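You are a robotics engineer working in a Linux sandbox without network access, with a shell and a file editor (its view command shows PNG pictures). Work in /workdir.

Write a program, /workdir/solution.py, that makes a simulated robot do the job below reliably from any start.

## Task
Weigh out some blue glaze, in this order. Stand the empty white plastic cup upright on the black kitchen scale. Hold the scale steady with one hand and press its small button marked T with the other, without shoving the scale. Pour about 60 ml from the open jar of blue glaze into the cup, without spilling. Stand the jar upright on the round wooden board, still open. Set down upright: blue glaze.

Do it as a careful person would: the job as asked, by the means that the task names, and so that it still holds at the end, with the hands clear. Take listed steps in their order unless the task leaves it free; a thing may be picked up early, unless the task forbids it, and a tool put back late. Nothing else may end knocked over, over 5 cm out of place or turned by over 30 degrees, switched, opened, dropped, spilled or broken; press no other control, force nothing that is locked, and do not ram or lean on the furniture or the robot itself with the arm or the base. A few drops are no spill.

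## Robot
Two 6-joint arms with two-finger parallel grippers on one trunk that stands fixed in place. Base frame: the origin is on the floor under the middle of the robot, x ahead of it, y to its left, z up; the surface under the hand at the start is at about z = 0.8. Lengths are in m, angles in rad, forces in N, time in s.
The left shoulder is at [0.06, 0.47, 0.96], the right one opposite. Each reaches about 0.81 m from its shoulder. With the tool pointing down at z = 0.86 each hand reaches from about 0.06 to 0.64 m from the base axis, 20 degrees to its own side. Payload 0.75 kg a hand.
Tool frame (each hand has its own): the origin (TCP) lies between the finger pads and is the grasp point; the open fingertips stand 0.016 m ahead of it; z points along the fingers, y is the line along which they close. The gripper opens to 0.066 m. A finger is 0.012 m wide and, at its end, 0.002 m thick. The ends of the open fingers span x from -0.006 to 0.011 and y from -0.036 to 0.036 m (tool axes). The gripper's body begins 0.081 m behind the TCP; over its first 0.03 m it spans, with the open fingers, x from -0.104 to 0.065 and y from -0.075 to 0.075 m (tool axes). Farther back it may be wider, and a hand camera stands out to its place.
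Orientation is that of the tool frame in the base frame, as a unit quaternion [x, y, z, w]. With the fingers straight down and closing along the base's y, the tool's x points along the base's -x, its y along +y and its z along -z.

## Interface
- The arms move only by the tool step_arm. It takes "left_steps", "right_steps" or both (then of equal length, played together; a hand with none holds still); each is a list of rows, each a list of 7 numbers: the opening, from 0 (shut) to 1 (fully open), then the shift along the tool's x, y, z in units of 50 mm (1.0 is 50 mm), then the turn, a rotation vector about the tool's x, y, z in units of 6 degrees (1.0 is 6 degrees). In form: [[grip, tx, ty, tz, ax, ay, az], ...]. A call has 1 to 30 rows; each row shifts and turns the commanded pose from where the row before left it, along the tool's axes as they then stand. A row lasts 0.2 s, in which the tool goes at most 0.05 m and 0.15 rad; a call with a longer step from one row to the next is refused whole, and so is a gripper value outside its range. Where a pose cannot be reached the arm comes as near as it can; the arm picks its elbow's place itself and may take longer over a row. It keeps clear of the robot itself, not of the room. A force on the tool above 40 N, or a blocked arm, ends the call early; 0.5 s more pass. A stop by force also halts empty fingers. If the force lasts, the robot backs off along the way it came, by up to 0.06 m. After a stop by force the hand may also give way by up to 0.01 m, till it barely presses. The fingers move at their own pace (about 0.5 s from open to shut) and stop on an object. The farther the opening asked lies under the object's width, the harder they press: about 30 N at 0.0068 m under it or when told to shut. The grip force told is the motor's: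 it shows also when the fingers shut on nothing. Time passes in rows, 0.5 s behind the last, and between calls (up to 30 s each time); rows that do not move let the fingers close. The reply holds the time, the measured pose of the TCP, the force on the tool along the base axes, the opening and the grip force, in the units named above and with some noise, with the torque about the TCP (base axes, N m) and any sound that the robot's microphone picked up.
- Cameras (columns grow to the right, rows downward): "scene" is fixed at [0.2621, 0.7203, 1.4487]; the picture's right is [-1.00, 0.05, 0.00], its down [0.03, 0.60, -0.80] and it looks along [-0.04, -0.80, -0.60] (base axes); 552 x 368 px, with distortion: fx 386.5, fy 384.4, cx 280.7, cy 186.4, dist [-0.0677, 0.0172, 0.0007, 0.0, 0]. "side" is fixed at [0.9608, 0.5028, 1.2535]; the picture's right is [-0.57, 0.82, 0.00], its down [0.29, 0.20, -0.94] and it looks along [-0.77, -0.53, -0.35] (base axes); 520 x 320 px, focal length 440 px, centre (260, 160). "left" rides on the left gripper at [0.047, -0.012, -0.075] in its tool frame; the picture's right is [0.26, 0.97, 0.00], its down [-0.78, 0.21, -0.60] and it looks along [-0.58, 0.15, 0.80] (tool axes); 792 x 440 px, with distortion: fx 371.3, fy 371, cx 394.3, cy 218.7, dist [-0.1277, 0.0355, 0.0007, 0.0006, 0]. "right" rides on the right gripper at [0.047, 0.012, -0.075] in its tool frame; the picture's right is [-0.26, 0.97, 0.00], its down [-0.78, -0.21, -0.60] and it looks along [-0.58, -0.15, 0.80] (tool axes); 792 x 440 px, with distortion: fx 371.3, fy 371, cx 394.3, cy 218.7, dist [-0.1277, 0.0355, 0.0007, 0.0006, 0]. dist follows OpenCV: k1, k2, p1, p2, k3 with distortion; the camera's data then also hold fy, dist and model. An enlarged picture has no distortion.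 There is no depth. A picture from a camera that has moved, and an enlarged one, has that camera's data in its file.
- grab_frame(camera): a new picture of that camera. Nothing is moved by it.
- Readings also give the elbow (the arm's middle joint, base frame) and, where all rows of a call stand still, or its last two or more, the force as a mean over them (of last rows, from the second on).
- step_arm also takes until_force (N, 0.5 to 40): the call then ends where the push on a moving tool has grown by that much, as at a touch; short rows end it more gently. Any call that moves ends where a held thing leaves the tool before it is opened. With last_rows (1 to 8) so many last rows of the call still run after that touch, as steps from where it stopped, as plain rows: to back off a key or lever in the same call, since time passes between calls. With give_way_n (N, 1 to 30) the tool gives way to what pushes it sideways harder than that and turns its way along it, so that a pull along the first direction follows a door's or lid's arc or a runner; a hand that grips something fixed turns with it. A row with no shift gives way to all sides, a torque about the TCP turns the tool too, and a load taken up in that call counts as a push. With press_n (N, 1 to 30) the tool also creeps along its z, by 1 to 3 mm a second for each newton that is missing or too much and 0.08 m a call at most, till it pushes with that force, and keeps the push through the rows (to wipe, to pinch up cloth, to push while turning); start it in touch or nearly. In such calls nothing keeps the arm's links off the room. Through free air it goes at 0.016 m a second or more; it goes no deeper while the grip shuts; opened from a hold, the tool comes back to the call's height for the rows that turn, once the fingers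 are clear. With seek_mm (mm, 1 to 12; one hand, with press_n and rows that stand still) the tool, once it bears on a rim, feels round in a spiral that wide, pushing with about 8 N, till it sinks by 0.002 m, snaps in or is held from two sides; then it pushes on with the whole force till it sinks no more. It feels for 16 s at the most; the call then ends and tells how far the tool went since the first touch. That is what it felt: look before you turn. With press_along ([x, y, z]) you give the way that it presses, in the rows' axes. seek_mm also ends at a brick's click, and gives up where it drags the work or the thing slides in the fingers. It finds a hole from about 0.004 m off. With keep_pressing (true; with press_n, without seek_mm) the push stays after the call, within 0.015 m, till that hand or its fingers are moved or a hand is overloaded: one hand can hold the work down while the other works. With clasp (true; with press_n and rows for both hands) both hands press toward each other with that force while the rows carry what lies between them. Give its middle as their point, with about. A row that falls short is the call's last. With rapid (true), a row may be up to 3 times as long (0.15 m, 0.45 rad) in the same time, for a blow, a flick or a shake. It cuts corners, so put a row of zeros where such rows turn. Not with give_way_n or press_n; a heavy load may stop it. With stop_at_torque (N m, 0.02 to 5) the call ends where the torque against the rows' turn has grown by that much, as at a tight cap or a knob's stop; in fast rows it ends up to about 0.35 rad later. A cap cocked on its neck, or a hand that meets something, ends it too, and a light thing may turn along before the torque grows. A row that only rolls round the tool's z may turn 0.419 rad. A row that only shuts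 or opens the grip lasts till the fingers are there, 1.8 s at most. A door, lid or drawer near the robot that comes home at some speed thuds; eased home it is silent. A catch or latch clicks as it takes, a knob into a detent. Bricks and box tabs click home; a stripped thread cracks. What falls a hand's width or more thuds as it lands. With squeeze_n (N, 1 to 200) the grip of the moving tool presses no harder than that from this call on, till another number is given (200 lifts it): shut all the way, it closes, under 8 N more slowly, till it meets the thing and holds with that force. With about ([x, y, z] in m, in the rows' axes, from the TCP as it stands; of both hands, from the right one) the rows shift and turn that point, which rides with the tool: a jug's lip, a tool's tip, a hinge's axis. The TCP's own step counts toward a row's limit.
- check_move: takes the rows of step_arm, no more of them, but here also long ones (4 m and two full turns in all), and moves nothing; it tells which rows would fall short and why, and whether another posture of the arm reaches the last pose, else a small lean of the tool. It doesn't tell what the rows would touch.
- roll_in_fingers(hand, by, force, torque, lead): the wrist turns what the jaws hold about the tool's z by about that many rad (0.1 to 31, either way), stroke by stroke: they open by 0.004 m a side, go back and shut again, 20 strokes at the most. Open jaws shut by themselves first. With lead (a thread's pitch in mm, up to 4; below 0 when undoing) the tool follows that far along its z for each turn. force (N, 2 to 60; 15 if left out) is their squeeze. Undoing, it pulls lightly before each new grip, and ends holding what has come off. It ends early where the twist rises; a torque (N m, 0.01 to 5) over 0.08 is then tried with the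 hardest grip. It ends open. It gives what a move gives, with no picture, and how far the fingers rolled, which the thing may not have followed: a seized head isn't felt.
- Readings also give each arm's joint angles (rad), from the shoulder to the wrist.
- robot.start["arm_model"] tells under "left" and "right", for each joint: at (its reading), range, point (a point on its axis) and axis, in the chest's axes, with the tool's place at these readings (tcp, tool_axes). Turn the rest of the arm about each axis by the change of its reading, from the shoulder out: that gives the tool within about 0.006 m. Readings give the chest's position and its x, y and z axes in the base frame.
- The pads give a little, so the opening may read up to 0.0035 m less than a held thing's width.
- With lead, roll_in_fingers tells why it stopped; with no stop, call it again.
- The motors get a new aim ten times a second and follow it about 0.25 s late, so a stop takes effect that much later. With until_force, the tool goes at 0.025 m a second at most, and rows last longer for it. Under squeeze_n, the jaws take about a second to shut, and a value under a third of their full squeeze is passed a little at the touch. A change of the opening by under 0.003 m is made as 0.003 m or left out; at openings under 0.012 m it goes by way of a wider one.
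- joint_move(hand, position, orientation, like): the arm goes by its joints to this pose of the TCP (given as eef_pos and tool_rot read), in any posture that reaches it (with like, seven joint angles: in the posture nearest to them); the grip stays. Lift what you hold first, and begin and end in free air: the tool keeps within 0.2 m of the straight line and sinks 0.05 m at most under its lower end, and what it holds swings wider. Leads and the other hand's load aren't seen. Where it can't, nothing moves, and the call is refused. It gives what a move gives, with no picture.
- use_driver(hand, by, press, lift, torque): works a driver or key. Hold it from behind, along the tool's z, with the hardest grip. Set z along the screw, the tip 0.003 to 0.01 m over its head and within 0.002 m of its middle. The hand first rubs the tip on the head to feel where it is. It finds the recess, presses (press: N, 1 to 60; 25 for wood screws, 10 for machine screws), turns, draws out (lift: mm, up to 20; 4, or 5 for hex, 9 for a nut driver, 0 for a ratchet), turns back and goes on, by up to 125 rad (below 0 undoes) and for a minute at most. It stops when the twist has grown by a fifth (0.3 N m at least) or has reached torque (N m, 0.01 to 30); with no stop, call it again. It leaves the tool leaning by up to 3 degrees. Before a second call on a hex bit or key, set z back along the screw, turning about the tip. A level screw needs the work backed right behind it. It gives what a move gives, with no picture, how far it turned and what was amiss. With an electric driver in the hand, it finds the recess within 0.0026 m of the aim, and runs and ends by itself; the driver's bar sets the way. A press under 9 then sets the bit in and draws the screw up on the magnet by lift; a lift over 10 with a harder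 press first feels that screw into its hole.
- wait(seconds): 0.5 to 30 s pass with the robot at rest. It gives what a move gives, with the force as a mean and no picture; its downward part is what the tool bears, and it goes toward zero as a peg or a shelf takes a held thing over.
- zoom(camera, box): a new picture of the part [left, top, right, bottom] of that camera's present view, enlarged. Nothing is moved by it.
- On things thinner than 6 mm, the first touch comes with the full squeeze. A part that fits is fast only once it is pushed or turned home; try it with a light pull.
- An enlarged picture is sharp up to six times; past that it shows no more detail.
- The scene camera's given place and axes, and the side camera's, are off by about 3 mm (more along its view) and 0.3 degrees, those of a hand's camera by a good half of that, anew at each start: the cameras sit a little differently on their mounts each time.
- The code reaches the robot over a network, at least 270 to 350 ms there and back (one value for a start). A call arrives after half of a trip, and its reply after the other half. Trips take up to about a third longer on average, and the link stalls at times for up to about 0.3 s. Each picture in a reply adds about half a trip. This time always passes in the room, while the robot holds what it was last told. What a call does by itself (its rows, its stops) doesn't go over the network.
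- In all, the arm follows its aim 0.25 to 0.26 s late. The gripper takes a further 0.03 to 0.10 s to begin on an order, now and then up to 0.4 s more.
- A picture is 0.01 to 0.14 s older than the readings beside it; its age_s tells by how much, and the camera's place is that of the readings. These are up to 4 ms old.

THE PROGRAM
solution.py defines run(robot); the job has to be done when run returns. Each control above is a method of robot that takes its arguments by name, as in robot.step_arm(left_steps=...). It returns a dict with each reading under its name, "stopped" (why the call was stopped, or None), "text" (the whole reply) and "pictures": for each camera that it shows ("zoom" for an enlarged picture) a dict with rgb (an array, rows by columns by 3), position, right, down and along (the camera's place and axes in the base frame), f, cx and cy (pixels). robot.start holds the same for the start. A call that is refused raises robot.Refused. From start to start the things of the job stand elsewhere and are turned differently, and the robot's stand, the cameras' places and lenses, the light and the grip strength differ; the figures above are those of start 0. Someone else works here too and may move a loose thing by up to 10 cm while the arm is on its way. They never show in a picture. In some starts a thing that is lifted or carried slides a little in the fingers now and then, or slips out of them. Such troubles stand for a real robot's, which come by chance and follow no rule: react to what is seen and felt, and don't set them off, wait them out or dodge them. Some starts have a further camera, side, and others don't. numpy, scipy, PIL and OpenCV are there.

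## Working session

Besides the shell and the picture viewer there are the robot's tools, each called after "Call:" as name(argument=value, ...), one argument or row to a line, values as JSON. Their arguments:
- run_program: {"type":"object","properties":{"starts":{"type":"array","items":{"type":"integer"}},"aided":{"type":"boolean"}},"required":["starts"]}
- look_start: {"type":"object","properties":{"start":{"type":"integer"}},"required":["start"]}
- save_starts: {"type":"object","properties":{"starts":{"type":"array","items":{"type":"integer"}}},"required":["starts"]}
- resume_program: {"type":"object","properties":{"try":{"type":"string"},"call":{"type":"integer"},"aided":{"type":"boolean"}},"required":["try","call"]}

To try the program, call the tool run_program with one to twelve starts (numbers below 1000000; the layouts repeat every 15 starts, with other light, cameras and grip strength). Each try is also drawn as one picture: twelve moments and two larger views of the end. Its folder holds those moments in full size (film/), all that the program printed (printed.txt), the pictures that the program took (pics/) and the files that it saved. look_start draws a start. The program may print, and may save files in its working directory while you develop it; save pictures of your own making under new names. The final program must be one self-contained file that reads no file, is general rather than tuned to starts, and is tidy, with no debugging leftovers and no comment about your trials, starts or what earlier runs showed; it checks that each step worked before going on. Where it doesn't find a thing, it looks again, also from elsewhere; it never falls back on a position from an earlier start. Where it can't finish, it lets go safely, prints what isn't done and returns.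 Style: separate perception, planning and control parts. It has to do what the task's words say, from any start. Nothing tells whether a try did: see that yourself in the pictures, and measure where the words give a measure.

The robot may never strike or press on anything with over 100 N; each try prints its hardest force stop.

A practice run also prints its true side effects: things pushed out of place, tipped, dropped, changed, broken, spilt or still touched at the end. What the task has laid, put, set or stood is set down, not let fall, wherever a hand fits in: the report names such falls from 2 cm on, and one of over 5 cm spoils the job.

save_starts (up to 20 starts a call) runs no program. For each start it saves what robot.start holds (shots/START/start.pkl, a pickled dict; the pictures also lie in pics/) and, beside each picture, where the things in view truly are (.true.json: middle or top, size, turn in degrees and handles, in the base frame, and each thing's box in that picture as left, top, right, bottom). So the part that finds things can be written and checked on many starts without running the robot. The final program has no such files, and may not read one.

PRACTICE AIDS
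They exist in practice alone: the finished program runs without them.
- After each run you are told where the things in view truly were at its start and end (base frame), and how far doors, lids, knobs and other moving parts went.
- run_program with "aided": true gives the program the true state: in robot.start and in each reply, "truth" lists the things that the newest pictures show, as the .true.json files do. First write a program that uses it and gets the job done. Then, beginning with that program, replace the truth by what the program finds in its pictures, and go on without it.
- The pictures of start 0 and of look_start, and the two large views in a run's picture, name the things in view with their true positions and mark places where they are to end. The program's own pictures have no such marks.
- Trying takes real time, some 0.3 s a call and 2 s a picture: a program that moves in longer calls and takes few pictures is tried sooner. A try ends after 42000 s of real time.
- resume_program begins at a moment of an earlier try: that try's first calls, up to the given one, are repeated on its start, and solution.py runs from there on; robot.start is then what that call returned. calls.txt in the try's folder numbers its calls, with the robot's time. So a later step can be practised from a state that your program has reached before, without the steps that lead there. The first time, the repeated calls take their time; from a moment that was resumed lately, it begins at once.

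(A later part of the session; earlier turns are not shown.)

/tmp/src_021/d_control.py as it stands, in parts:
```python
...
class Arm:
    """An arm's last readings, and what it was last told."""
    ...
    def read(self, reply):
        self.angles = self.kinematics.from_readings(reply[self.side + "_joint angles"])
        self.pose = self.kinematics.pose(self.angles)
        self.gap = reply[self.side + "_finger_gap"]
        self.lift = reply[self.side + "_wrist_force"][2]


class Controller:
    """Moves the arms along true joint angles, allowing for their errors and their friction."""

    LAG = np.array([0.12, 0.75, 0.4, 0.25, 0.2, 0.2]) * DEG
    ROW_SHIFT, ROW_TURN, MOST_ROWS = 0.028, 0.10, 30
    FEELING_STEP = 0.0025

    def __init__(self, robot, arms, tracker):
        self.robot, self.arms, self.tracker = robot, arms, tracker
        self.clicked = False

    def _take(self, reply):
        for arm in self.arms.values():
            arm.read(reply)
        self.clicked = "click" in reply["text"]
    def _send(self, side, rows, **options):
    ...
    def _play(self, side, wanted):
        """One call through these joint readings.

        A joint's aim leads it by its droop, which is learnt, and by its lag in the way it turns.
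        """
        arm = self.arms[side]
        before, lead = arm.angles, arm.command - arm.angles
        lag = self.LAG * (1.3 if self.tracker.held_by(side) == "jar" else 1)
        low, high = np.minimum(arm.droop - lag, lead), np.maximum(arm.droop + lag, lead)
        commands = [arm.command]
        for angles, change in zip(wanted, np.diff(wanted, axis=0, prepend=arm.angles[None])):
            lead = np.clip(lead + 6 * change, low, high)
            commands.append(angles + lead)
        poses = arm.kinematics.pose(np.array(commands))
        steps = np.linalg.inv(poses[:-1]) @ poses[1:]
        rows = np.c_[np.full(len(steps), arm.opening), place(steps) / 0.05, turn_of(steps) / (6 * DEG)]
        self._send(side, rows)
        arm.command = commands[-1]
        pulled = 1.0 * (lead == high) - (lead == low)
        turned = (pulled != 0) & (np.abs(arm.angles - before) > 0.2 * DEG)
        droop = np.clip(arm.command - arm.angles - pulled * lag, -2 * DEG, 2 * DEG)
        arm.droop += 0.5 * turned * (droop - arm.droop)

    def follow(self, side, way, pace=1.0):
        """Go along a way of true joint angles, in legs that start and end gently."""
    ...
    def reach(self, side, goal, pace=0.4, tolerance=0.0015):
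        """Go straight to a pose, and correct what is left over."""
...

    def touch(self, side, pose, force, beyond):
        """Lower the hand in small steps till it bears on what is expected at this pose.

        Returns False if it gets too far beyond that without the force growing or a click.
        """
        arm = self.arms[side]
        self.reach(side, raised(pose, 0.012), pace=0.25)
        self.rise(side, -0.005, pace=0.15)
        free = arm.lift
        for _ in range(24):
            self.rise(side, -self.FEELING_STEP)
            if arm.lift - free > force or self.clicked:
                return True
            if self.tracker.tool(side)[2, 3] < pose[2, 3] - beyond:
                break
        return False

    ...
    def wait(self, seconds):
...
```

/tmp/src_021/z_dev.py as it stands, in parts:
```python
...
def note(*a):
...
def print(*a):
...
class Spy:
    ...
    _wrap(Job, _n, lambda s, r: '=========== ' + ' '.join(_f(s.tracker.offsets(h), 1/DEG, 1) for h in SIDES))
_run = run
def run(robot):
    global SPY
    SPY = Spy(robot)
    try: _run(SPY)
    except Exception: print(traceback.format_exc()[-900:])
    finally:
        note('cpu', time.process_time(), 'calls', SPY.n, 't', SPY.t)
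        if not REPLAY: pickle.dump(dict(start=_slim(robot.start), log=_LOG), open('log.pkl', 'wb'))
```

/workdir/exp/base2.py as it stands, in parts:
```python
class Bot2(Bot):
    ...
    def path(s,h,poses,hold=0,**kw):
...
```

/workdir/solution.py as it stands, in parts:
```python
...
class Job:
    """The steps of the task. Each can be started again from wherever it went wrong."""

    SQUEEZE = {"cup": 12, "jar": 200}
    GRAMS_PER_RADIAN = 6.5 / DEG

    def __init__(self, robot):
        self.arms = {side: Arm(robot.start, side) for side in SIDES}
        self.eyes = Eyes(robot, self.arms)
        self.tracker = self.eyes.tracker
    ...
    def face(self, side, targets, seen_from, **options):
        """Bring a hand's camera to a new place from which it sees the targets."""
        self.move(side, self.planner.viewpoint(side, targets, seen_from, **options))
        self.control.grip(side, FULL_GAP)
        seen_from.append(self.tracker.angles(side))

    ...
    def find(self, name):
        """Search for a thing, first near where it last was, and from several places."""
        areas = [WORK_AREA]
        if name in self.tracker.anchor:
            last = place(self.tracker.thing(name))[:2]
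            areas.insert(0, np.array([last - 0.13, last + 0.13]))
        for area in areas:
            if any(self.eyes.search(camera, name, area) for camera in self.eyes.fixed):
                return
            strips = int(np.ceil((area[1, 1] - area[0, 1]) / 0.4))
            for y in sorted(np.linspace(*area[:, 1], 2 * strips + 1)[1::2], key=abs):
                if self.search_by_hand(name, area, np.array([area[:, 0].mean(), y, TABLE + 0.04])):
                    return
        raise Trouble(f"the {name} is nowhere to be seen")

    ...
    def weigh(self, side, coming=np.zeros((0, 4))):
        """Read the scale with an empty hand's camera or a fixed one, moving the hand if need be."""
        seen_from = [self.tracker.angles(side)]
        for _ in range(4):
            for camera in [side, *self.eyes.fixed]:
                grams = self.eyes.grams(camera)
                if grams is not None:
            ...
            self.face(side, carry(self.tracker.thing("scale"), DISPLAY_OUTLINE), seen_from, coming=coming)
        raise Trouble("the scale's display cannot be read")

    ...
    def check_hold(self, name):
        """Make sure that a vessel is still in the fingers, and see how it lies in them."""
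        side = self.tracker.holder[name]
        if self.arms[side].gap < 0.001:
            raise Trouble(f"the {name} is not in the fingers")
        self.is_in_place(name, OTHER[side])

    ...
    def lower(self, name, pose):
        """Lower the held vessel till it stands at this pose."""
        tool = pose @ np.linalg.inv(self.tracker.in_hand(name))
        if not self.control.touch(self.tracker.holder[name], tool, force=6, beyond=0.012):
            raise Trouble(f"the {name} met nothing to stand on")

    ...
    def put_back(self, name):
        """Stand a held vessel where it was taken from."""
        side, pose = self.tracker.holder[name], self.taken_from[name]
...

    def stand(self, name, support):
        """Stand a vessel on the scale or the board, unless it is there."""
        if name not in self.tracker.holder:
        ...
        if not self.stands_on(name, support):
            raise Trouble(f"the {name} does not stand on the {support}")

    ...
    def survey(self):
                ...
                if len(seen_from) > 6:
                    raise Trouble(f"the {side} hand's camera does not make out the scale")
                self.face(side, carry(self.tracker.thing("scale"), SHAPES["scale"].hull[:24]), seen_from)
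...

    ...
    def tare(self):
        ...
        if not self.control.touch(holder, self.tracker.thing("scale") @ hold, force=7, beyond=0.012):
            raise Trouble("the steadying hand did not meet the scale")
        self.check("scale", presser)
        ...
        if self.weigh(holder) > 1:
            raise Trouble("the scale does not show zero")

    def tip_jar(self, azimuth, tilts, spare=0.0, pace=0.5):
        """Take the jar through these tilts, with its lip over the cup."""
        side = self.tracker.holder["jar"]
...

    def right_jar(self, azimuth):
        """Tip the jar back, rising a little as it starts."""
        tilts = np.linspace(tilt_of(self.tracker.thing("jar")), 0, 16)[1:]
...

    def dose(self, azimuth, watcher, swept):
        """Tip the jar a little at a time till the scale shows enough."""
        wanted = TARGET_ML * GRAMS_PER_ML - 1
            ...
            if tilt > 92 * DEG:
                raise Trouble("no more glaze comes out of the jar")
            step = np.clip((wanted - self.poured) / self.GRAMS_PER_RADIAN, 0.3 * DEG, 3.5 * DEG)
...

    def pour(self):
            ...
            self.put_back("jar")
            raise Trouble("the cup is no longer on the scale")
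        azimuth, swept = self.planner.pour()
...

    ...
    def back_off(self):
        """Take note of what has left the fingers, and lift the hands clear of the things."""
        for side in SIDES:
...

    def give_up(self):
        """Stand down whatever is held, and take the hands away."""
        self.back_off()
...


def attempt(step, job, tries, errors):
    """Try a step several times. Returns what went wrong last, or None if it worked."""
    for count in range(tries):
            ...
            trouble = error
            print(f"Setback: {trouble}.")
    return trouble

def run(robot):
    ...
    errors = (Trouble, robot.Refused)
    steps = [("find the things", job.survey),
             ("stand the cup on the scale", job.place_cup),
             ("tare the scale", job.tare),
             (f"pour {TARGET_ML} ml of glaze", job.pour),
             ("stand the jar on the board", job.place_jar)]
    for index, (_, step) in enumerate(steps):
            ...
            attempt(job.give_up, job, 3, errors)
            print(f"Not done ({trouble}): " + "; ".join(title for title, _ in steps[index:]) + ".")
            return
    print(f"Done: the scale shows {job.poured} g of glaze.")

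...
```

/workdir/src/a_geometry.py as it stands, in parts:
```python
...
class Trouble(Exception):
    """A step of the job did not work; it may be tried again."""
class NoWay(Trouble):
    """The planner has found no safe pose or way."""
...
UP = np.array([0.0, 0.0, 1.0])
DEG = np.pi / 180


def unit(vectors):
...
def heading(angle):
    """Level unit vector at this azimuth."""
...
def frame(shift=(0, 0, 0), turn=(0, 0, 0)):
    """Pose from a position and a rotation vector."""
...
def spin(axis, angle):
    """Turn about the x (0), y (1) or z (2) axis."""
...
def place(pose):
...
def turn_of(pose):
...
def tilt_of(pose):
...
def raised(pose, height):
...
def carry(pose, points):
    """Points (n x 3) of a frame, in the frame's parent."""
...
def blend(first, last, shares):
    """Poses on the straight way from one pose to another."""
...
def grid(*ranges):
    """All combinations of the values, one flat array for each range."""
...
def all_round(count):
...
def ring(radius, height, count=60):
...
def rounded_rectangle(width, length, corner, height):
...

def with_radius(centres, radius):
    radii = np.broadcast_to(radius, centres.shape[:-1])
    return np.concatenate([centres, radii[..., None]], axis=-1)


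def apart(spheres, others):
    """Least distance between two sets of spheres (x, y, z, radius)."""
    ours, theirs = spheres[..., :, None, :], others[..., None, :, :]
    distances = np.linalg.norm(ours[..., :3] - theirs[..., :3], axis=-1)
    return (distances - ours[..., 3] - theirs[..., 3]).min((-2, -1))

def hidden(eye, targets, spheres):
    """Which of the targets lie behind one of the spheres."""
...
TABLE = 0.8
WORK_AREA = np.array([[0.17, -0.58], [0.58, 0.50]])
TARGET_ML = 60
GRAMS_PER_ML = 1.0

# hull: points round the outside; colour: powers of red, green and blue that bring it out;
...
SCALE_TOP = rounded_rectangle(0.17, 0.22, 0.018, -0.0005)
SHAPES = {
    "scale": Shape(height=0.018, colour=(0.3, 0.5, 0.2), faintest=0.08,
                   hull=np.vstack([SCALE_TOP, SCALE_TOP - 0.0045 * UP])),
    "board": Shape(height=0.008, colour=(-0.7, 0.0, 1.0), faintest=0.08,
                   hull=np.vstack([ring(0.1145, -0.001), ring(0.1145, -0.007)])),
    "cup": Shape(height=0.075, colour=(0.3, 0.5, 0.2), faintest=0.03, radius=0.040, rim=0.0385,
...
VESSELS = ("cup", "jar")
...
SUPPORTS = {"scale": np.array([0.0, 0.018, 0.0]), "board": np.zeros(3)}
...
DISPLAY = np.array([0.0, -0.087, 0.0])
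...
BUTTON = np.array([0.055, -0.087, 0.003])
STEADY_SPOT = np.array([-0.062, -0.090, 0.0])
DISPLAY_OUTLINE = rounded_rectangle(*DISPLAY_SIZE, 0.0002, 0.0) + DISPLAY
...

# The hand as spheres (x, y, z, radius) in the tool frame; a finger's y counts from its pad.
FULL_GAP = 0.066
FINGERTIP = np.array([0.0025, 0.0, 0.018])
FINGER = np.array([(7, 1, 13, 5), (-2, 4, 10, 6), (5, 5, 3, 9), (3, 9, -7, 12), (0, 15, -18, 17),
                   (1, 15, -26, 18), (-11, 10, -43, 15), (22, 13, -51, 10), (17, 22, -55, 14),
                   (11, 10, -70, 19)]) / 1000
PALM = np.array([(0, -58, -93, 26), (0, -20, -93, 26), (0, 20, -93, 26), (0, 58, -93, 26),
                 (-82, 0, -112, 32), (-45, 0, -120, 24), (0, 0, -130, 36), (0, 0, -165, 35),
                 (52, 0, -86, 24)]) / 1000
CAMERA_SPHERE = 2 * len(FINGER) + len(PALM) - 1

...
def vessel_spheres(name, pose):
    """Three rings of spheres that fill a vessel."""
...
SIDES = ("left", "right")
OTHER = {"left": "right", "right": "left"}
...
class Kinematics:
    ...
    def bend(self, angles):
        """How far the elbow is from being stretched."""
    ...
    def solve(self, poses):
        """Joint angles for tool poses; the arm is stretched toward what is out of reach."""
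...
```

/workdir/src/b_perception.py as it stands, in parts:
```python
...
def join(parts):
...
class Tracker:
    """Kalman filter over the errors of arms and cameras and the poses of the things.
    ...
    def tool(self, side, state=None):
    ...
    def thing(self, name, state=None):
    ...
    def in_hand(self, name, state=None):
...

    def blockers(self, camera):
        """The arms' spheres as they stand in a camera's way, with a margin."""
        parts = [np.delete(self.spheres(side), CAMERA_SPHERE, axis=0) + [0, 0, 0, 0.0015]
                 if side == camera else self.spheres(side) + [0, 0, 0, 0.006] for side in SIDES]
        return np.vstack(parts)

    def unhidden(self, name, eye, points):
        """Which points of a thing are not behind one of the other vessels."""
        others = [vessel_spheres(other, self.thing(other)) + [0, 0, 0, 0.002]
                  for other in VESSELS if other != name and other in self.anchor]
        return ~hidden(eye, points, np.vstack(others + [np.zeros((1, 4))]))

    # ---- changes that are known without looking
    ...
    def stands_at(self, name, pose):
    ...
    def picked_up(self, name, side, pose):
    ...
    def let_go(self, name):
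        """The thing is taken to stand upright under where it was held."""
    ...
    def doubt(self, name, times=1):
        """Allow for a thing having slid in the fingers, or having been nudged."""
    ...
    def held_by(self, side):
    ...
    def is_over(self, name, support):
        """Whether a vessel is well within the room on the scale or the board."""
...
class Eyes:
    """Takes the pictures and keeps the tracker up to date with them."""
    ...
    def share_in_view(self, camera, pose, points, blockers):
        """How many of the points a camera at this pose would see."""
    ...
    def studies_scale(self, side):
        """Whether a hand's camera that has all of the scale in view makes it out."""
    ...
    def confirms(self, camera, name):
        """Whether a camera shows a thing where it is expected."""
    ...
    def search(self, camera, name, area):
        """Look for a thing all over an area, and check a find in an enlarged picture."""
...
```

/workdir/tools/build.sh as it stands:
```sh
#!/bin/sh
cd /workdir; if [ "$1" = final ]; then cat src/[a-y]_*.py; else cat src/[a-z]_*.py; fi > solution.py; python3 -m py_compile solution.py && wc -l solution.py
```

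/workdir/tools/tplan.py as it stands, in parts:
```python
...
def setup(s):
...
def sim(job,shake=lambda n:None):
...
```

```bash
cd /workdir && cat > src/c_planning.py <<'E'


# ======================================================================================
# Planning
# ======================================================================================

UPSIDE_DOWN = spin(0, np.pi)
HOVER = 0.07
PINCH_GAP = 0.03
NO_SPHERES = np.zeros((0, 4))


def pinch(name, flipped, lean):
    """The tool's pose in a vessel's frame when it pinches the wall at -x, across from the lip."""
    inward = {"cup": -6 * DEG, "jar": 12 * DEG}[name]
    return (frame([-SHAPES[name].rim, 0, -0.002]) @ spin(1, inward) @ spin(0, lean)
            @ spin(2, np.pi / 2 + np.pi * flipped) @ UPSIDE_DOWN @ frame([-0.004, 0, 0]))


def pouring(cup, azimuth, tilt):
    """The jar's pose when it leans this way with its lip as low over the cup as is safe.

    The lip is held past the cup's middle, as a thin stream clings to the jar's neck.
    """
    jar, spare, ahead = SHAPES["jar"], 0.009, 0.006
    bulge, to_rim = jar.radius - jar.rim, SHAPES["cup"].radius + ahead
    wall_clear = (bulge + spare + to_rim * np.cos(tilt)) / np.maximum(np.sin(tilt), 0.1)
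    foot_clear = jar.height * np.cos(tilt) + bulge * np.sin(tilt) + 0.015
    height = np.maximum(np.minimum(wall_clear, foot_clear), 0.032)
    lip = place(cup) + np.multiply.outer(height, UP) + ahead * heading(azimuth)
    return frame(lip) @ spin(2, azimuth) @ spin(1, tilt) @ frame([-jar.rim, 0, 0])


def from_above(poses):
    """Each pose, after the one that hovers over it."""
    return np.stack([raised(poses, HOVER), poses], axis=-3)


def barrier(distance, tight):
    """A cost that is 1 where a distance is tight, and grows steeply below that."""
    return (tight / np.maximum(distance, tight / 30)) ** 2


def travel(angles, others):
    """The cost of going from one posture to another."""
    return 0.08 * np.abs(angles - others).max(-1)


def cheapest(costs, what, limit=6):
    if not costs.min() < limit:
        raise NoWay(f"found no safe way to {what}")
    return np.unravel_index(costs.argmin(), costs.shape)


class Planner:
    """Chooses poses and ways that keep within the joints' range and clear of everything."""

    POUR_TILTS = np.array([0, 20, 30, 45, 60, 78]) * DEG
    AZIMUTHS = all_round(24)
    # Other things lie at the back of the table: distances ahead, and the heights to keep there.
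    SKYLINE = [0.44, 0.54, 0.6], TABLE + np.array([0.04, 0.1, 0.2])

    def __init__(self, arms, eyes):
        self.arms, self.eyes, self.tracker = arms, eyes, eyes.tracker

    # ---- costs

    def _obstacles(self, side, ignore=()):
        """The trunk, the other arm and the vessels that this hand does not hold, as spheres."""
        trunk = with_radius(np.outer(np.linspace(TABLE, 1.4, 9), UP), 0.06)
        other_arm = grown(self.tracker.spheres(OTHER[side]), 0.012)
        vessels = self.tracker.vessels([*ignore, self.tracker.held_by(side)])
        return np.vstack([trunk, other_arm, vessels])

    def _strain(self, side, angles, gap, obstacles, load=None):
        """How awkward postures are; a load is given as spheres in the tool frame."""
        kinematics = self.arms[side].kinematics
        low, high = kinematics.limits.T
        bends = np.minimum(kinematics.bend(angles) - 0.4, angles[..., 4] - 0.05)
        room = np.minimum(np.minimum(angles - low, high - angles).min(-1), bends)
        spheres = kinematics.spheres(angles, gap)
        x, _, z, radius = np.moveaxis(spheres[..., FINGER_SPHERES:, :], -1, 0)
        intrusion = (np.interp(x + radius, *self.SKYLINE) - z + radius).max(-1).clip(0)
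        if load is not None:
            carried = with_radius(carry(kinematics.pose(angles), load[:, :3]), load[:, 3])
            spheres = np.concatenate([spheres, carried], axis=-2)
        return (barrier(room, 0.1) + barrier(apart(spheres, obstacles), 0.007)
                + barrier((z - radius).min(-1) - TABLE - 0.02, 0.01) + 12 * intrusion)

    def _rate(self, side, poses, gap, obstacles):
        """First joint angles and cost of each row of poses that a hand is to go through."""
        angles = self.arms[side].kinematics.solve(poses)
        jumps = np.abs(np.diff(angles, axis=-2)).max((-2, -1), initial=0)
        costs = self._strain(side, angles, gap, obstacles).max(-1) + barrier(2 - jumps, 0.4)
        return angles[..., 0, :], costs

    # ---- ways

    def _empty_ways(self, side, stops):
        """Ways by the joints, directly or by way of the resting posture."""
        kinematics = self.arms[side].kinematics
        start, lifted, over, goal = stops
        rise = kinematics.solve(blend(start, lifted, np.linspace(0, 1, 8)))
        sink = kinematics.solve(blend(over, goal, np.linspace(0, 1, 8)))
        rest = kinematics.solve(self.resting(side))
        for middle in ((rise[-1] + sink[0]) / 2, rest, np.r_[rest[:3], sink[0, 3:]]):
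            yield np.vstack([rise, np.linspace(rise[-1], middle, 14),
                             np.linspace(middle, sink[0], 14), sink])

    def _loaded_ways(self, side, name, stops):
        """Ways on which a held vessel stays upright, turning either way round."""
        start, lifted, over, goal = (stop @ self.tracker.in_hand(name) for stop in stops)
        shares = np.linspace(0, 1, 28)
        for extra in (0, 2 * np.pi, -2 * np.pi):
            poses = np.vstack([blend(start, lifted, np.linspace(0, 1, 8)),
                               blend(lifted, over, shares) @ spin(2, extra * shares),
                               blend(over, goal, np.linspace(0, 1, 8))])
            yield self.arms[side].kinematics.solve(poses @ self.tracker.grip_on(name))

    def route(self, side, goal):
        """Joint angles along a free way to a pose, no higher than need be."""
        start, name = self.tracker.tool(side), self.tracker.held_by(side)
        ways = []
        for level in TABLE + np.array([0.125, 0.16, 0.2, 0.25, 0.32]):
            lifted, over = (raised(pose, max(0, level - pose[2, 3])) for pose in (start, goal))
            stops = start, lifted, over, goal
            ways += self._loaded_ways(side, name, stops) if name else self._empty_ways(side, stops)
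        ways = np.array(ways)
        load = vessel_spheres(name, self.tracker.in_hand(name)) if name else None
        strain = self._strain(side, ways, self.arms[side].gap, self._obstacles(side), load)
        steps = np.abs(np.diff(ways, axis=1)).max(-1)
        heights = place(self.arms[side].kinematics.pose(ways))[..., 2]
        sag = (heights[:, [7, -8]].min(-1) - heights[:, 7:-7].min(-1) - 0.01).clip(0)
        costs = (strain.max(-1) - strain[:, [0, -1]].max(-1) + 0.1 * steps.sum(-1)
                 + 20 * sag + 20 * (steps.max(-1) > 0.5))
        return ways[cheapest(costs, f"move the {side} arm")]

    @staticmethod
    def resting(side):
        outward = 1 if side == "left" else -1
        return (frame([0.24, 0.36 * outward, TABLE + 0.28]) @ spin(2, np.pi - 0.6 * outward)
                @ UPSIDE_DOWN)

    # ---- looking

    def viewpoint(self, side, targets, seen_from=(), ignore=(), coming=NO_SPHERES):
        """A pose from which a hand's camera sees the targets, unlike the postures given.

        It keeps clear of the spheres that are coming, and looks past them.
        """
        azimuth, zenith, distance, roll, nod = grid(
            all_round(10), np.array([8, 25, 40, 52]) * DEG, [0.3, 0.38], all_round(8),
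            [0, 14 * DEG])
        cameras = (frame(targets.mean(0)) @ spin(2, azimuth) @ spin(1, zenith)
                   @ raised(UPSIDE_DOWN, distance) @ spin(2, roll) @ spin(0, -nod))
        poses = cameras @ np.linalg.inv(self.eyes.mounts[side])
        kinematics = self.arms[side].kinematics
        angles = kinematics.solve(poses)
        keep = ((poses[:, 2, 3] > TABLE + 0.16)
                & (self._strain(side, angles, FULL_GAP, NO_SPHERES) < 2))
        if not keep.any():
            raise NoWay(f"the {side} arm has no place to look from")
        cameras, poses, angles = cameras[keep], poses[keep], angles[keep]
        own = np.delete(kinematics.spheres(angles, FULL_GAP), CAMERA_SPHERE, axis=1)
        others = np.vstack([self._obstacles(side, ignore), coming])
        blockers = np.concatenate([own, np.tile(others, (len(own), 1, 1))], axis=1)
        seen = self.eyes.share_in_view(side, cameras, targets, grown(blockers, 0.004))
        costs = (self._strain(side, angles, FULL_GAP, grown(others, 0.015)) + 4 * (1 - seen)
                 + 0.6 * zenith[keep] ** 2 + travel(angles, self.tracker.angles(side)))
        for posture in seen_from:
            differences = (angles - posture) * [2, 2, 2, 2, 2, 0.7]
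            costs += 1.5 * np.exp(-(differences ** 2).sum(1) / 2)
        return poses[cheapest(costs, f"look with the {side} hand")]

    # ---- handling the vessels

    def _rate_spots(self, side, name, support, grip):
        """Poses of a vessel in the frame of the scale or the board; joint angles; costs."""
        shifts = SUPPORTS[support] + np.vstack([np.zeros(3), ring(0.03, 0, 8)])
        shift, yaw = grid(np.arange(len(shifts)), self.AZIMUTHS)
        spots = raised(frame(shifts[shift]) @ spin(2, yaw), SHAPES[name].height)
        vessels = self.tracker.thing(support) @ spots
        angles, costs = self._rate(side, from_above(vessels @ grip), PINCH_GAP,
                                   self._obstacles(side, [name]))
        room = apart(vessel_spheres(name, vessels), self.tracker.vessels([name]))
        return spots, angles, costs + barrier(room, 0.007) + 0.4 * (shift > 0)

    def _rate_pours(self, side, grip):
        azimuths, tilts = np.meshgrid(self.AZIMUTHS, self.POUR_TILTS, indexing="ij")
        jars = pouring(self.tracker.thing("cup"), azimuths, tilts)
        return self._rate(side, jars @ grip, 0.003, self._obstacles(side, ["jar"]))

    def grasp(self, name, support, to_pour):
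        """The hand, the turn of the vessel's frame and the grip that suit all that follows."""
        sides = [side for side in SIDES if not self.tracker.held_by(side)]
        grips = list(itertools.product(sides, (0, 1), np.array([0, 18, -18, 34, -34]) * DEG))
        costs = []
        for side, flipped, lean in grips:
            grip = pinch(name, flipped, lean)
            poses = from_above(self.tracker.thing(name) @ spin(2, self.AZIMUTHS) @ grip)
            angles, cost = self._rate(side, poses, PINCH_GAP, self._obstacles(side, [name]))
            cost += 3 * lean ** 2 + 0.5 * travel(angles, self.tracker.angles(side))
            if cost.min() < 6:
                stations = [self._rate_spots(side, name, support, grip)[1:]]
                stations += [self._rate_pours(side, grip)] if to_pour else []
                for later, later_cost in stations:
                    cost += (later_cost + travel(angles[:, None], later)).min(-1)
            costs.append(cost)
        which, azimuth = cheapest(np.array(costs), f"take the {name}", limit=9)
        side, flipped, lean = grips[which]
        return side, spin(2, self.AZIMUTHS[azimuth]), pinch(name, flipped, lean)

    def spot(self, name, support):
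        """Where in the support's frame the held vessel is best stood."""
        side = self.tracker.holder[name]
        spots, angles, costs = self._rate_spots(side, name, support, self.tracker.grip_on(name))
        costs += travel(angles, self.tracker.angles(side))
        return spots[cheapest(costs, f"set down the {name}")]

    def pour(self):
        """The way in which the held jar is best tipped, and the spheres that it and its arm sweep.
        """
        side, grip = self.tracker.holder["jar"], self.tracker.grip_on("jar")
        kinematics = self.arms[side].kinematics
        angles, costs = self._rate_pours(side, grip)
        azimuth = self.AZIMUTHS[cheapest(costs + travel(angles, self.tracker.angles(side)), "pour")]
        jars = pouring(self.tracker.thing("cup"), azimuth, self.POUR_TILTS)
        arm = kinematics.spheres(kinematics.solve(jars @ grip), 0.003)
        return azimuth, np.concatenate([arm, vessel_spheres("jar", jars)], axis=1).reshape(-1, 4)

    # ---- taring

    def _fingertip_options(self, side, spot, easy_lean):
        """The best poses, in the scale's frame, for shut fingers on a spot; costs; spheres."""
        scale, kinematics = self.tracker.thing("scale"), self.arms[side].kinematics
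        leans = np.vstack([np.zeros(3)] + [ring(lean * DEG, 0, 10) for lean in (13, 26, 39)])
        lean, yaw = grid(np.arange(len(leans)), all_round(12))
        local = frame(spot, leans[lean]) @ spin(2, yaw) @ UPSIDE_DOWN @ frame(-FINGERTIP)
        poses = from_above(scale @ local)
        angles, costs = self._rate(side, poses, 0, self.tracker.vessels())
        near = raised(scale @ local, 0.025)
        fingers = kinematics.spheres(kinematics.solve(near), 0)[:, :FINGER_SPHERES]
        display = carry(scale, DISPLAY + ring(0.015, 0, 12))
        seen = self.eyes.share_in_view(side, near @ self.eyes.mounts[side], display, fingers)
        costs += (0.4 * (leans[lean] ** 2).sum(-1) / easy_lean ** 2 + 0.5 * (1 - seen)
                  + 0.5 * travel(angles, self.tracker.angles(side)))
        best = np.argsort(costs)[:120]
        spheres = kinematics.spheres(kinematics.solve(poses[best]), 0)
        hand_and_forearm = spheres[..., FINGER_SPHERES - 1:-5, :].reshape(len(best), -1, 4)
        return local[best], costs[best], hand_and_forearm

    def tare(self):
        """The hand that steadies the scale, and in the scale's frame its pose and the other's."""
        options, costs = [], []
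        for side in SIDES:
            holds, hold_costs, holders = self._fingertip_options(side, STEADY_SPOT, 35 * DEG)
            presses, press_costs, pressers = self._fingertip_options(OTHER[side], BUTTON, 22 * DEG)
            gaps = np.array([apart(holder, pressers) for holder in holders])
            options.append((holds, presses))
            costs.append(hold_costs[:, None] + press_costs + barrier(gaps, 0.018))
        which, hold, press = cheapest(np.array(costs), "reach the scale with both hands", limit=9)
        return SIDES[which], options[which][0][hold], options[which][1][press]
E
python3 - <<'E'
import sys; sys.path.insert(0,'tools'); from ed import sub
sub('c_planning.py',('''        """The way in which the held jar is best tipped, and the spheres that it and its arm sweep.
        """
''','''        """The best way to tip the held jar, and the spheres that it and its arm then sweep."""
'''),('NO_SPHERES = np.zeros((0, 4))\n',''))
sub('a_geometry.py',('''DEG = np.pi / 180
''','''DEG = np.pi / 180
NO_SPHERES = np.zeros((0, 4))
'''),('''def apart(spheres, others):
    """Least distance between two sets of spheres (x, y, z, radius)."""
''','''def grown(spheres, margin):
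    return spheres + [0, 0, 0, margin]


def apart(spheres, others):
    """Least distance between two sets of spheres."""
'''),('''def with_radius(centres, radius):
''','''def with_radius(centres, radius):
    """Spheres as rows of x, y, z and radius."""
'''),('theirs[..., 3]).min((-2, -1))','theirs[..., 3]).min((-2, -1), initial=np.inf)'),
('CAMERA_SPHERE = 2 * len(FINGER) + len(PALM) - 1','FINGER_SPHERES = 2 * len(FINGER)\nCAMERA_SPHERE = FINGER_SPHERES + len(PALM) - 1'),
('# The hand as spheres (x, y, z, radius) in the tool frame;','# The hand as spheres in the tool frame;'))
sub('b_perception.py',('''    def blockers(self, camera):
        """The arms' spheres as they stand in a camera's way, with a margin."""
        parts = [np.delete(self.spheres(side), CAMERA_SPHERE, axis=0) + [0, 0, 0, 0.0015]
                 if side == camera else self.spheres(side) + [0, 0, 0, 0.006] for side in SIDES]
        return np.vstack(parts)

    def unhidden(self, name, eye, points):
        """Which points of a thing are not behind one of the other vessels."""
        others = [vessel_spheres(other, self.thing(other)) + [0, 0, 0, 0.002]
                  for other in VESSELS if other != name and other in self.anchor]
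        return ~hidden(eye, points, np.vstack(others + [np.zeros((1, 4))]))
''','''    def grip_on(self, name):
        """The tool's pose in the frame of the vessel that it holds."""
        return np.linalg.inv(self.in_hand(name))

    def vessels(self, ignore=()):
        """The spheres of the known vessels."""
        names = [name for name in VESSELS if name in self.anchor and name not in ignore]
        return np.vstack([NO_SPHERES] + [vessel_spheres(name, self.thing(name)) for name in names])

    def blockers(self, camera):
        """The arms' spheres as they stand in a camera's way, with a margin."""
        parts = [grown(np.delete(self.spheres(side), CAMERA_SPHERE, axis=0), 0.0015)
                 if side == camera else grown(self.spheres(side), 0.006) for side in SIDES]
        return np.vstack(parts)

    def unhidden(self, name, eye, points):
        """Which points of a thing are not behind one of the other vessels."""
        return ~hidden(eye, points, grown(self.vessels([name]), 0.002))
'''))
sub('d_control.py',('''        rows = np.c_[np.full(len(steps), arm.opening), place(steps) / 0.05, turn_of(steps) / (6 * DEG)]
        self._send(side, rows)
''','''        openings = np.full(len(steps), arm.opening)
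        self._send(side, np.c_[openings, place(steps) / 0.05, turn_of(steps) / (6 * DEG)])
'''),('''    FEELING_STEP = 0.0025
''','''    FEELING_STEP = 0.0025
'''))
E
cat > src/e_job.py <<'E'


# ======================================================================================
# The job
# ======================================================================================


class Job:
    """The steps of the task. Each can be started again from wherever it went wrong."""

    SQUEEZE = {"cup": 12, "jar": 200}
    GRAMS_PER_RADIAN = 6.5 / DEG

    def __init__(self, robot):
        self.arms = {side: Arm(robot.start, side) for side in SIDES}
        self.eyes = Eyes(robot, self.arms)
        self.tracker = self.eyes.tracker
        self.planner = Planner(self.arms, self.eyes)
        self.control = Controller(robot, self.arms, self.tracker)
        self.taken_from = {}
        self.poured, self.dry_tilt = 0, 24 * DEG

    # ---- moving

    def move(self, side, pose):
        pace = 0.5 if self.tracker.held_by(side) else 1.0
        self.control.follow(side, self.planner.route(side, pose), pace)

    def bring(self, name, pose):
        """Carry a held vessel to this pose."""
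        self.move(self.tracker.holder[name], pose @ self.tracker.grip_on(name))

    def rest(self, *sides):
        """Take these hands out of the way, as far as they are empty."""
        for side in sides:
            pose = self.planner.resting(side)
            away = np.linalg.norm(self.tracker.tool(side) - pose) > 0.1
            if away and not self.tracker.held_by(side):
                self.move(side, pose)

    def face(self, side, targets, seen_from, **options):
        """Bring a hand's camera to a new place from which it sees the targets."""
        self.move(side, self.planner.viewpoint(side, targets, seen_from, **options))
        self.control.grip(side, FULL_GAP)
        seen_from.append(self.tracker.angles(side))

    # ---- looking

    def search_by_hand(self, name, area, point):
        """Look for a thing round a point from two places, with the nearest empty hand."""
        side = min((side for side in SIDES if not self.tracker.held_by(side)),
                   key=lambda side: np.linalg.norm(self.arms[side].kinematics.shoulder - point))
        self.rest(OTHER[side])
        seen_from = []
        for _ in range(2):
            try:
                self.face(side, point + ring(0.1, 0, 16), seen_from, ignore=[name])
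            except NoWay:
                return False
            if self.eyes.search(side, name, area):
                return True
        return False

    def search_from_afar(self, name, area):
        return any(self.eyes.search(camera, name, area) for camera in self.eyes.fixed)

    def find(self, name):
        """Search for a thing, first near where it last was, and from several places."""
        areas = [WORK_AREA]
        if name in self.tracker.anchor:
            last = place(self.tracker.thing(name))[:2]
            areas.insert(0, np.array([last - 0.13, last + 0.13]))
        for area in areas:
            if self.search_from_afar(name, area):
                return
            strips = int(np.ceil((area[1, 1] - area[0, 1]) / 0.4))
            for y in sorted(np.linspace(*area[:, 1], 2 * strips + 1)[1::2], key=abs):
                if self.search_by_hand(name, area, np.array([area[:, 0].mean(), y, TABLE + 0.04])):
                    return
        raise Trouble(f"the {name} is nowhere to be seen")

    def is_in_place(self, name, side=None):
        """Whether a camera, this hand's first, shows a thing where it is expected or close by."""
        if name not in self.tracker.anchor:
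            return False
        cameras = [side, OTHER[side], *self.eyes.fixed] if side else [*self.eyes.fixed, *SIDES]
        for times in (0, 5):
            self.tracker.doubt(name, times)
            if any(self.eyes.confirms(camera, name) for camera in cameras):
                return True
        return False

    def locate(self, *names):
        for name in names:
            if not self.is_in_place(name):
                self.find(name)

    def check(self, name, side):
        if not self.is_in_place(name, side):
            raise Trouble(f"the {name} is no longer seen where it was")

    def stands_on(self, name, support):
        self.locate(support, name)
        return self.tracker.is_over(name, support)

    def weigh(self, side, coming=NO_SPHERES):
        """Read the scale with an empty hand's camera or a fixed one, moving the hand if need be."""
        seen_from = [self.tracker.angles(side)]
        for _ in range(4):
            for camera in [side, *self.eyes.fixed]:
                grams = self.eyes.grams(camera)
                if grams is not None:
                    return grams
            display = carry(self.tracker.thing("scale"), DISPLAY_OUTLINE)
            self.face(side, display, seen_from, coming=coming)
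        raise Trouble("the scale's display cannot be read")

    # ---- handling the vessels

    def check_hold(self, name):
        """Make sure that a vessel is still in the fingers, and see how it lies in them."""
        side = self.tracker.holder[name]
        if self.arms[side].is_shut:
            raise Trouble(f"the {name} is not in the fingers")
        self.is_in_place(name, OTHER[side])

    def pick_up(self, name, support, to_pour=False):
        """Take a vessel by its wall, as suits setting it on the support later."""
        self.rest(*SIDES)
        self.locate(name)
        side, turn, grip = self.planner.grasp(name, support, to_pour)
        self.control.grip(side, PINCH_GAP)
        self.move(side, raised(self.tracker.thing(name) @ turn @ grip, HOVER))
        for height in (0.036, 0):
            self.check(name, side)
            self.control.reach(side, raised(self.tracker.thing(name) @ turn @ grip, height), 0.3)
        self.check(name, side)
        self.taken_from[name] = self.tracker.thing(name) @ turn
        for squeeze in (5, self.SQUEEZE[name]):
            self.control.grip(side, 0, squeeze_n=squeeze)
        self.tracker.picked_up(name, side, self.taken_from[name])
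        self.control.rise(side, 0.03, pace=0.25)
        self.check_hold(name)

    def lower(self, name, pose):
        """Lower the held vessel till it stands at this pose."""
        if not self.control.touch(self.tracker.holder[name], pose @ self.tracker.grip_on(name), 6):
            raise Trouble(f"the {name} met nothing to stand on")

    def release(self, name):
        side = self.tracker.holder[name]
        for gap in (0.01, 0.023):
            self.control.grip(side, gap)
        self.tracker.let_go(name)
        self.control.rise(side, HOVER, pace=0.3)

    def put_back(self, name):
        """Stand a held vessel where it was taken from."""
        self.bring(name, raised(self.taken_from[name], 0.03))
        self.lower(name, self.taken_from[name])
        self.release(name)

    def stand(self, name, support):
        """Stand a vessel on the scale or the board, unless it is there."""
        if name not in self.tracker.holder:
            if self.stands_on(name, support):
                return
            self.pick_up(name, support)
        side = self.tracker.holder[name]
        self.rest(OTHER[side])
        self.locate(support)
        spot = self.planner.spot(name, support)
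        self.bring(name, raised(self.tracker.thing(support) @ spot, 0.03))
        self.check_hold(name)
        self.check(support, side)
        self.lower(name, self.tracker.thing(support) @ spot)
        self.check(support, side)
        self.release(name)
        self.check(name, side)
        if not self.stands_on(name, support):
            raise Trouble(f"the {name} does not stand on the {support}")

    # ---- pouring

    def tip_jar(self, azimuth, tilts, spare=0.0):
        """Take the jar through these tilts, with its lip over the cup."""
        side = self.tracker.holder["jar"]
        jars = raised(pouring(self.tracker.thing("cup"), azimuth, np.array(tilts)), spare)
        way = self.arms[side].kinematics.solve(jars @ self.tracker.grip_on("jar"))
        self.control.follow(side, np.vstack([self.tracker.angles(side), way]), pace=0.5)

    def right_jar(self, azimuth):
        """Tip the jar back, rising a little as it starts."""
        tilts = np.linspace(tilt_of(self.tracker.thing("jar")), 0, 16)[1:]
        self.tip_jar(azimuth, tilts, spare=0.015)

    def dose(self, azimuth, watcher, swept):
        """Tip the jar a little at a time till the scale shows enough."""
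        wanted = TARGET_GRAMS - 1
        self.tip_jar(azimuth, np.linspace(0, self.dry_tilt, 9))
        self.check("cup", watcher)
        while self.poured < wanted - 1:
            self.check_hold("jar")
            tilt = tilt_of(self.tracker.thing("jar"))
            if tilt > 92 * DEG:
                raise Trouble("no more glaze comes out of the jar")
            self.dry_tilt = max(self.dry_tilt, tilt - 12 * DEG)
            step = np.clip((wanted - self.poured) / self.GRAMS_PER_RADIAN, 0.3 * DEG, 3.5 * DEG)
            self.tip_jar(azimuth, [tilt + (step if self.poured else 3 * DEG)])
            if self.poured:
                self.control.wait(1)
            self.poured = self.weigh(watcher, swept)

    # ---- the steps

    def survey(self):
        """Find the things, and learn each arm's errors by looking from several postures."""
        for name in SHAPES:
            self.search_from_afar(name, WORK_AREA)
        if "scale" not in self.tracker.anchor:
            self.find("scale")
        for side in SIDES:
            self.rest(OTHER[side])
            seen_from, good_views = [], 0
            while good_views < 4:
                if len(seen_from) > 6:
                    raise Trouble(f"the {side} hand's camera does not make out the scale")
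                self.face(side, carry(self.tracker.thing("scale"), SCALE_TOP), seen_from)
                if self.eyes.studies_scale(side):
                    good_views += 1
                else:
                    self.locate("scale")
        for name in SHAPES:
            if name not in self.tracker.anchor:
                self.find(name)

    def place_cup(self):
        self.stand("cup", "scale")

    def tare(self):
        """One hand bears on the scale while the other presses its button."""
        self.rest(*SIDES)
        self.place_cup()
        holder, hold, press = self.planner.tare()
        presser = OTHER[holder]
        poses = {holder: hold, presser: press}
        for side, pose in poses.items():
            self.control.grip(side, 0, squeeze_n=200)
            self.move(side, raised(self.tracker.thing("scale") @ pose, HOVER))
            self.check("scale", side)
        for side, pose in poses.items():
            near = raised(self.tracker.thing("scale") @ pose, 0.025)
            self.control.reach(side, near, tolerance=0.004)
            self.check("scale", side)
        if not self.control.touch(holder, self.tracker.thing("scale") @ hold, force=7):
            raise Trouble("the steadying hand did not meet the scale")
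        self.check("scale", presser)
        self.control.touch(presser, self.tracker.thing("scale") @ press, force=27)
        self.control.rise(presser, HOVER)
        self.control.rise(holder, HOVER)
        self.rest(presser)
        if self.weigh(holder) > 1:
            raise Trouble("the scale does not show zero")

    def pour(self):
        """One hand pours while the other's camera watches the cup and the display."""
        if "jar" not in self.tracker.holder:
            self.place_cup()
            self.pick_up("jar", "board", to_pour=True)
        watcher = OTHER[self.tracker.holder["jar"]]
        self.rest(watcher)
        if not self.stands_on("cup", "scale"):
            self.put_back("jar")
            raise Trouble("the cup is no longer on the scale")
        azimuth, swept = self.planner.pour()
        targets = np.vstack([carry(self.tracker.thing("scale"), DISPLAY_OUTLINE),
                             carry(self.tracker.thing("cup"), ring(0.055, 0, 8))])
        self.face(watcher, targets, [], coming=swept)
        self.poured = self.weigh(watcher, swept)
        self.check("cup", watcher)
        self.bring("jar", raised(pouring(self.tracker.thing("cup"), azimuth, 0.0), 0.01))
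        self.check_hold("jar")
        self.check("cup", watcher)
        try:
            self.dose(azimuth, watcher, swept)
        finally:
            self.right_jar(azimuth)
        self.poured = self.weigh(watcher, swept)
        if self.poured < TARGET_GRAMS - TOLERANCE_GRAMS:
            raise Trouble(f"the scale shows only {self.poured} g")

    def place_jar(self):
        self.stand("jar", "board")
        self.rest(*SIDES)

    # ---- when something has gone wrong

    def back_off(self):
        """Take note of what has left the fingers, and lift the hands clear of the things."""
        for side in SIDES:
            name = self.tracker.held_by(side)
            if name and self.arms[side].is_shut:
                self.tracker.let_go(name)
                self.control.grip(side, PINCH_GAP)
            clear = TABLE + (0.13 if self.tracker.held_by(side) else 0.17)
            missing = clear - self.tracker.tool(side)[2, 3]
            if missing > 0.005:
                self.control.rise(side, missing)

    def give_up(self):
        """Stand down whatever is held, and take the hands away."""
        self.back_off()
        for name in list(self.tracker.holder):
            self.put_back(name)
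        self.rest(*SIDES)


def attempt(step, job, tries, errors):
    """Try a step several times. Returns what went wrong last, or None if it worked."""
    trouble = None
    for count in range(tries):
        try:
            if count:
                job.back_off()
            step()
            return None
        except errors as error:
            trouble = error
            print(f"Setback: {trouble}.")
    return trouble


def run(robot):
    job = Job(robot)
    errors = (Trouble, robot.Refused)
    steps = [("find the things", job.survey),
             ("stand the cup on the scale", job.place_cup),
             ("tare the scale", job.tare),
             ("pour the glaze", job.pour),
             ("stand the jar on the board", job.place_jar)]
    for index, (_, step) in enumerate(steps):
        trouble = attempt(step, job, 5, errors)
        if trouble:
            attempt(job.give_up, job, 3, errors)
            print(f"Not done ({trouble}): " + "; ".join(title for title, _ in steps[index:]) + ".")
            return
    if job.poured > TARGET_GRAMS + TOLERANCE_GRAMS:
        print(f"Not done as asked: {job.poured} g of glaze are too much.")
    else:
        print(f"Done: the scale shows {job.poured} g of glaze.")
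E
python3 - <<'E'
import sys; sys.path.insert(0,'tools'); from ed import sub
sub('a_geometry.py',('''TARGET_ML = 60
GRAMS_PER_ML = 1.0
''','''
# The glaze weighs about a gram a millilitre.
TARGET_GRAMS, TOLERANCE_GRAMS = 60, 6
'''))
sub('d_control.py',('''        self.lift = reply[self.side + "_wrist_force"][2]
''','''        self.is_shut = self.gap < 0.001
        self.lift = reply[self.side + "_wrist_force"][2]
'''),('''    FEELING_STEP = 0.0025
''','''    FEELING_STEP, FEELING_DEPTH = 0.0025, 0.012
'''),('def touch(self, side, pose, force, beyond):','def touch(self, side, pose, force):'),('pose[2, 3] - beyond:','pose[2, 3] - self.FEELING_DEPTH:'))
E
awk 'length>100{print FILENAME": "FNR": "length}' src/[a-y]_*.py; tools/build.sh; time python3 tools/tplan.py
```

```text
1732 solution.py
0 5s take 0.3 <left 6> set 0.2 reac 1.7 <right 13 26> take 0.7 <right 22> pour 0.2 <az 165> look 0.8 set 0.2
1 5s take 0.3 <left 6> set 0.2 reac 2.0 <right 0 26> take 0.7 <right 22> pour 0.2 <az 165> look 0.8 set 0.2
2 5s take 0.5 <left 6> set 0.4 reac 1.0 <left 26 13> take 0.8 <right 22> pour 0.2 <az 150> look 0.9 set 0.2
3 6s take 0.2 <left 6> set 0.1 reac 0.9 <left 26 13> take 0.8 <right 22> pour 0.2 <az 315> look 0.9 set 0.2
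4 6s take 0.3 <left 6> set 0.2 reac 1.0 <right 26 13> take 0.5 <right 12> pour 0.3 <az 315> look 0.8 set 0.2
5 6s take 0.2 <left 6> set 0.2 reac 1.5 <right 13 13> take 0.7 <right 22> pour 0.2 <az 315> look 0.8 set 0.2
6 6s take 0.3 <left 6> set 0.2 reac 1.0 <left 26 13> take 0.8 <right 22> pour 0.3 <az 165> look 0.8 set 0.2
7 6s take 0.2 <left 6> set 0.2 reac 0.8 <left 26 13> take 0.8 <right 22> pour 0.2 <az 165> look 0.8 set 0.2
8 6s take 0.2 <left 6> set 0.2 reac 1.0 <left 26 13> take 0.4 <right 12> pour 0.2 <az 300> look 0.7 set 0.2
9 7s take 0.2 <left 6> set 0.1 reac 0.9 <left 26 13> take 1.2 <right 22> pour 0.6 <az 150> look 0.9 set 0.2
10 6s take 0.4 <left 6> set 0.3 reac 0.9 <left 26 13> take 0.4 <right 12> pour 0.2 <az 180> look 0.7 set 0.2
11 6s take 0.3 <left 6> set 0.2 reac 0.9 <left 26 13> take 0.7 <right 22> pour 0.2 <az 165> look 0.8 set 0.2
12 6s take 0.2 <left 6> set 0.1 reac 0.9 <right 26 13> take 0.8 <right 22> pour 0.2 <az 330> look 0.8 set 0.2
13 6s take 0.2 <left 6> set 0.1 reac 0.9 <left 26 13> take 0.8 <right 22> pour 0.3 <az 165> look 0.8 set 0.2
14 6s take 0.3 <left 6> set 0.2 reac 0.9 <left 26 13> take 0.8 <right 22> pour 0.2 <az 165> look 0.8 set 0.2
real	1m27.267s
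user	1m12.451s
sys	0m13.000s
```

```bash
cd /workdir && cat > /tmp/t21.py <<'E'
import os; os.environ['OMP_NUM_THREADS']=os.environ['OPENBLAS_NUM_THREADS']='1'
__name__='x'; exec(open('/workdir/tools/tplan.py').read()); __name__='__main__'
from multiprocessing import Pool
def outline(n,P): return np.float32(carry(P,SHAPES[n].hull)[:,:2])
def clash(a,b): return cv2.intersectConvexConvex(cv2.convexHull(a*1000),cv2.convexHull(b*1000))[0]>0
def one(k):
    rng=np.random.default_rng(k); s=k%15; job=setup(s); tr=job.tracker; T=shots.load(s)[1]
    n=['cup','jar','jar','scale','board'][(k//15)%5]; P0=tr.thing(n)
    others=[outline(m,tr.thing(m)) for m in SHAPES if m!=n]
    for nm,(w,l) in (('clay board',(.17,.23)),('rolling pin',(.055,.36))):
        if nm in T: others.append(np.float32(rounded_rectangle(w,l,.005,0)[:,:2]+T[nm]['centre'][:2]))
    for _ in range(200):
        d=heading(rng.uniform(0,7))*rng.uniform(.06,.1); P=frame(d)@P0@spin(2,rng.uniform(-.4,.4)); o=outline(n,P)
        if o[:,0].min()>.19 and not any(clash(o+(o-o.mean(0))/np.linalg.norm(o-o.mean(0),axis=1,keepdims=True)*np.float32(.008),q) for q in others): break
    else: return ''
    tr.stands_at(n,P)
    try: sim(job); bad=max(float(c.split()[1]) for c in C if c[0]!='<')>3
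    except Trouble as e: C.append('TROUBLE '+str(e)); bad=True
    return ' '.join([str(k),n,str(place(P)[:2].round(3)),*[c for c in C if not(c.startswith('move') and float(c[5:])<1)]]) if bad else 'ok'
R=Pool(2).map(one,range(150)); print(R.count('ok'),R.count('')); print('\n'.join(r for r in R if r not in('','ok')))
E
time python3 /tmp/t21.py
```

```text
142 7
125 scale [ 0.422 -0.014] take 0.4 <left 6> set 0.3 reac 4.5 <right 0 39> take 0.8 <right 22> pour 0.2 <az 315> look 0.9 set 0.2
real	7m8.059s
user	11m29.841s
sys	1m50.476s
```

```bash
cd /workdir && python3 - <<'E'
import sys; sys.path.insert(0,'tools'); from ed import sub
sub('z_dev.py',('''_run = run
''','''NO_SIDE = True; FLIP = True
_settle = Tracker.settle_ends
def _settle2(s, v):
    global FLIP
    if FLIP: s.stands_at('scale', s.thing('scale') @ spin(2, np.pi)); FLIP = False; note('forced flip')
    a = s.thing('scale'); _settle(s, v)
    if a[:3, 0] @ s.thing('scale')[:3, 0] < 0: note('## turned the scale round')
Tracker.settle_ends = _settle2
_run = run
'''),('''    SPY = Spy(robot)
''','''    SPY = Spy(robot)
    if NO_SIDE: robot.start['pictures'].pop('side', None)
'''))
E
tools/build.sh
```

```text
1741 solution.py
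```

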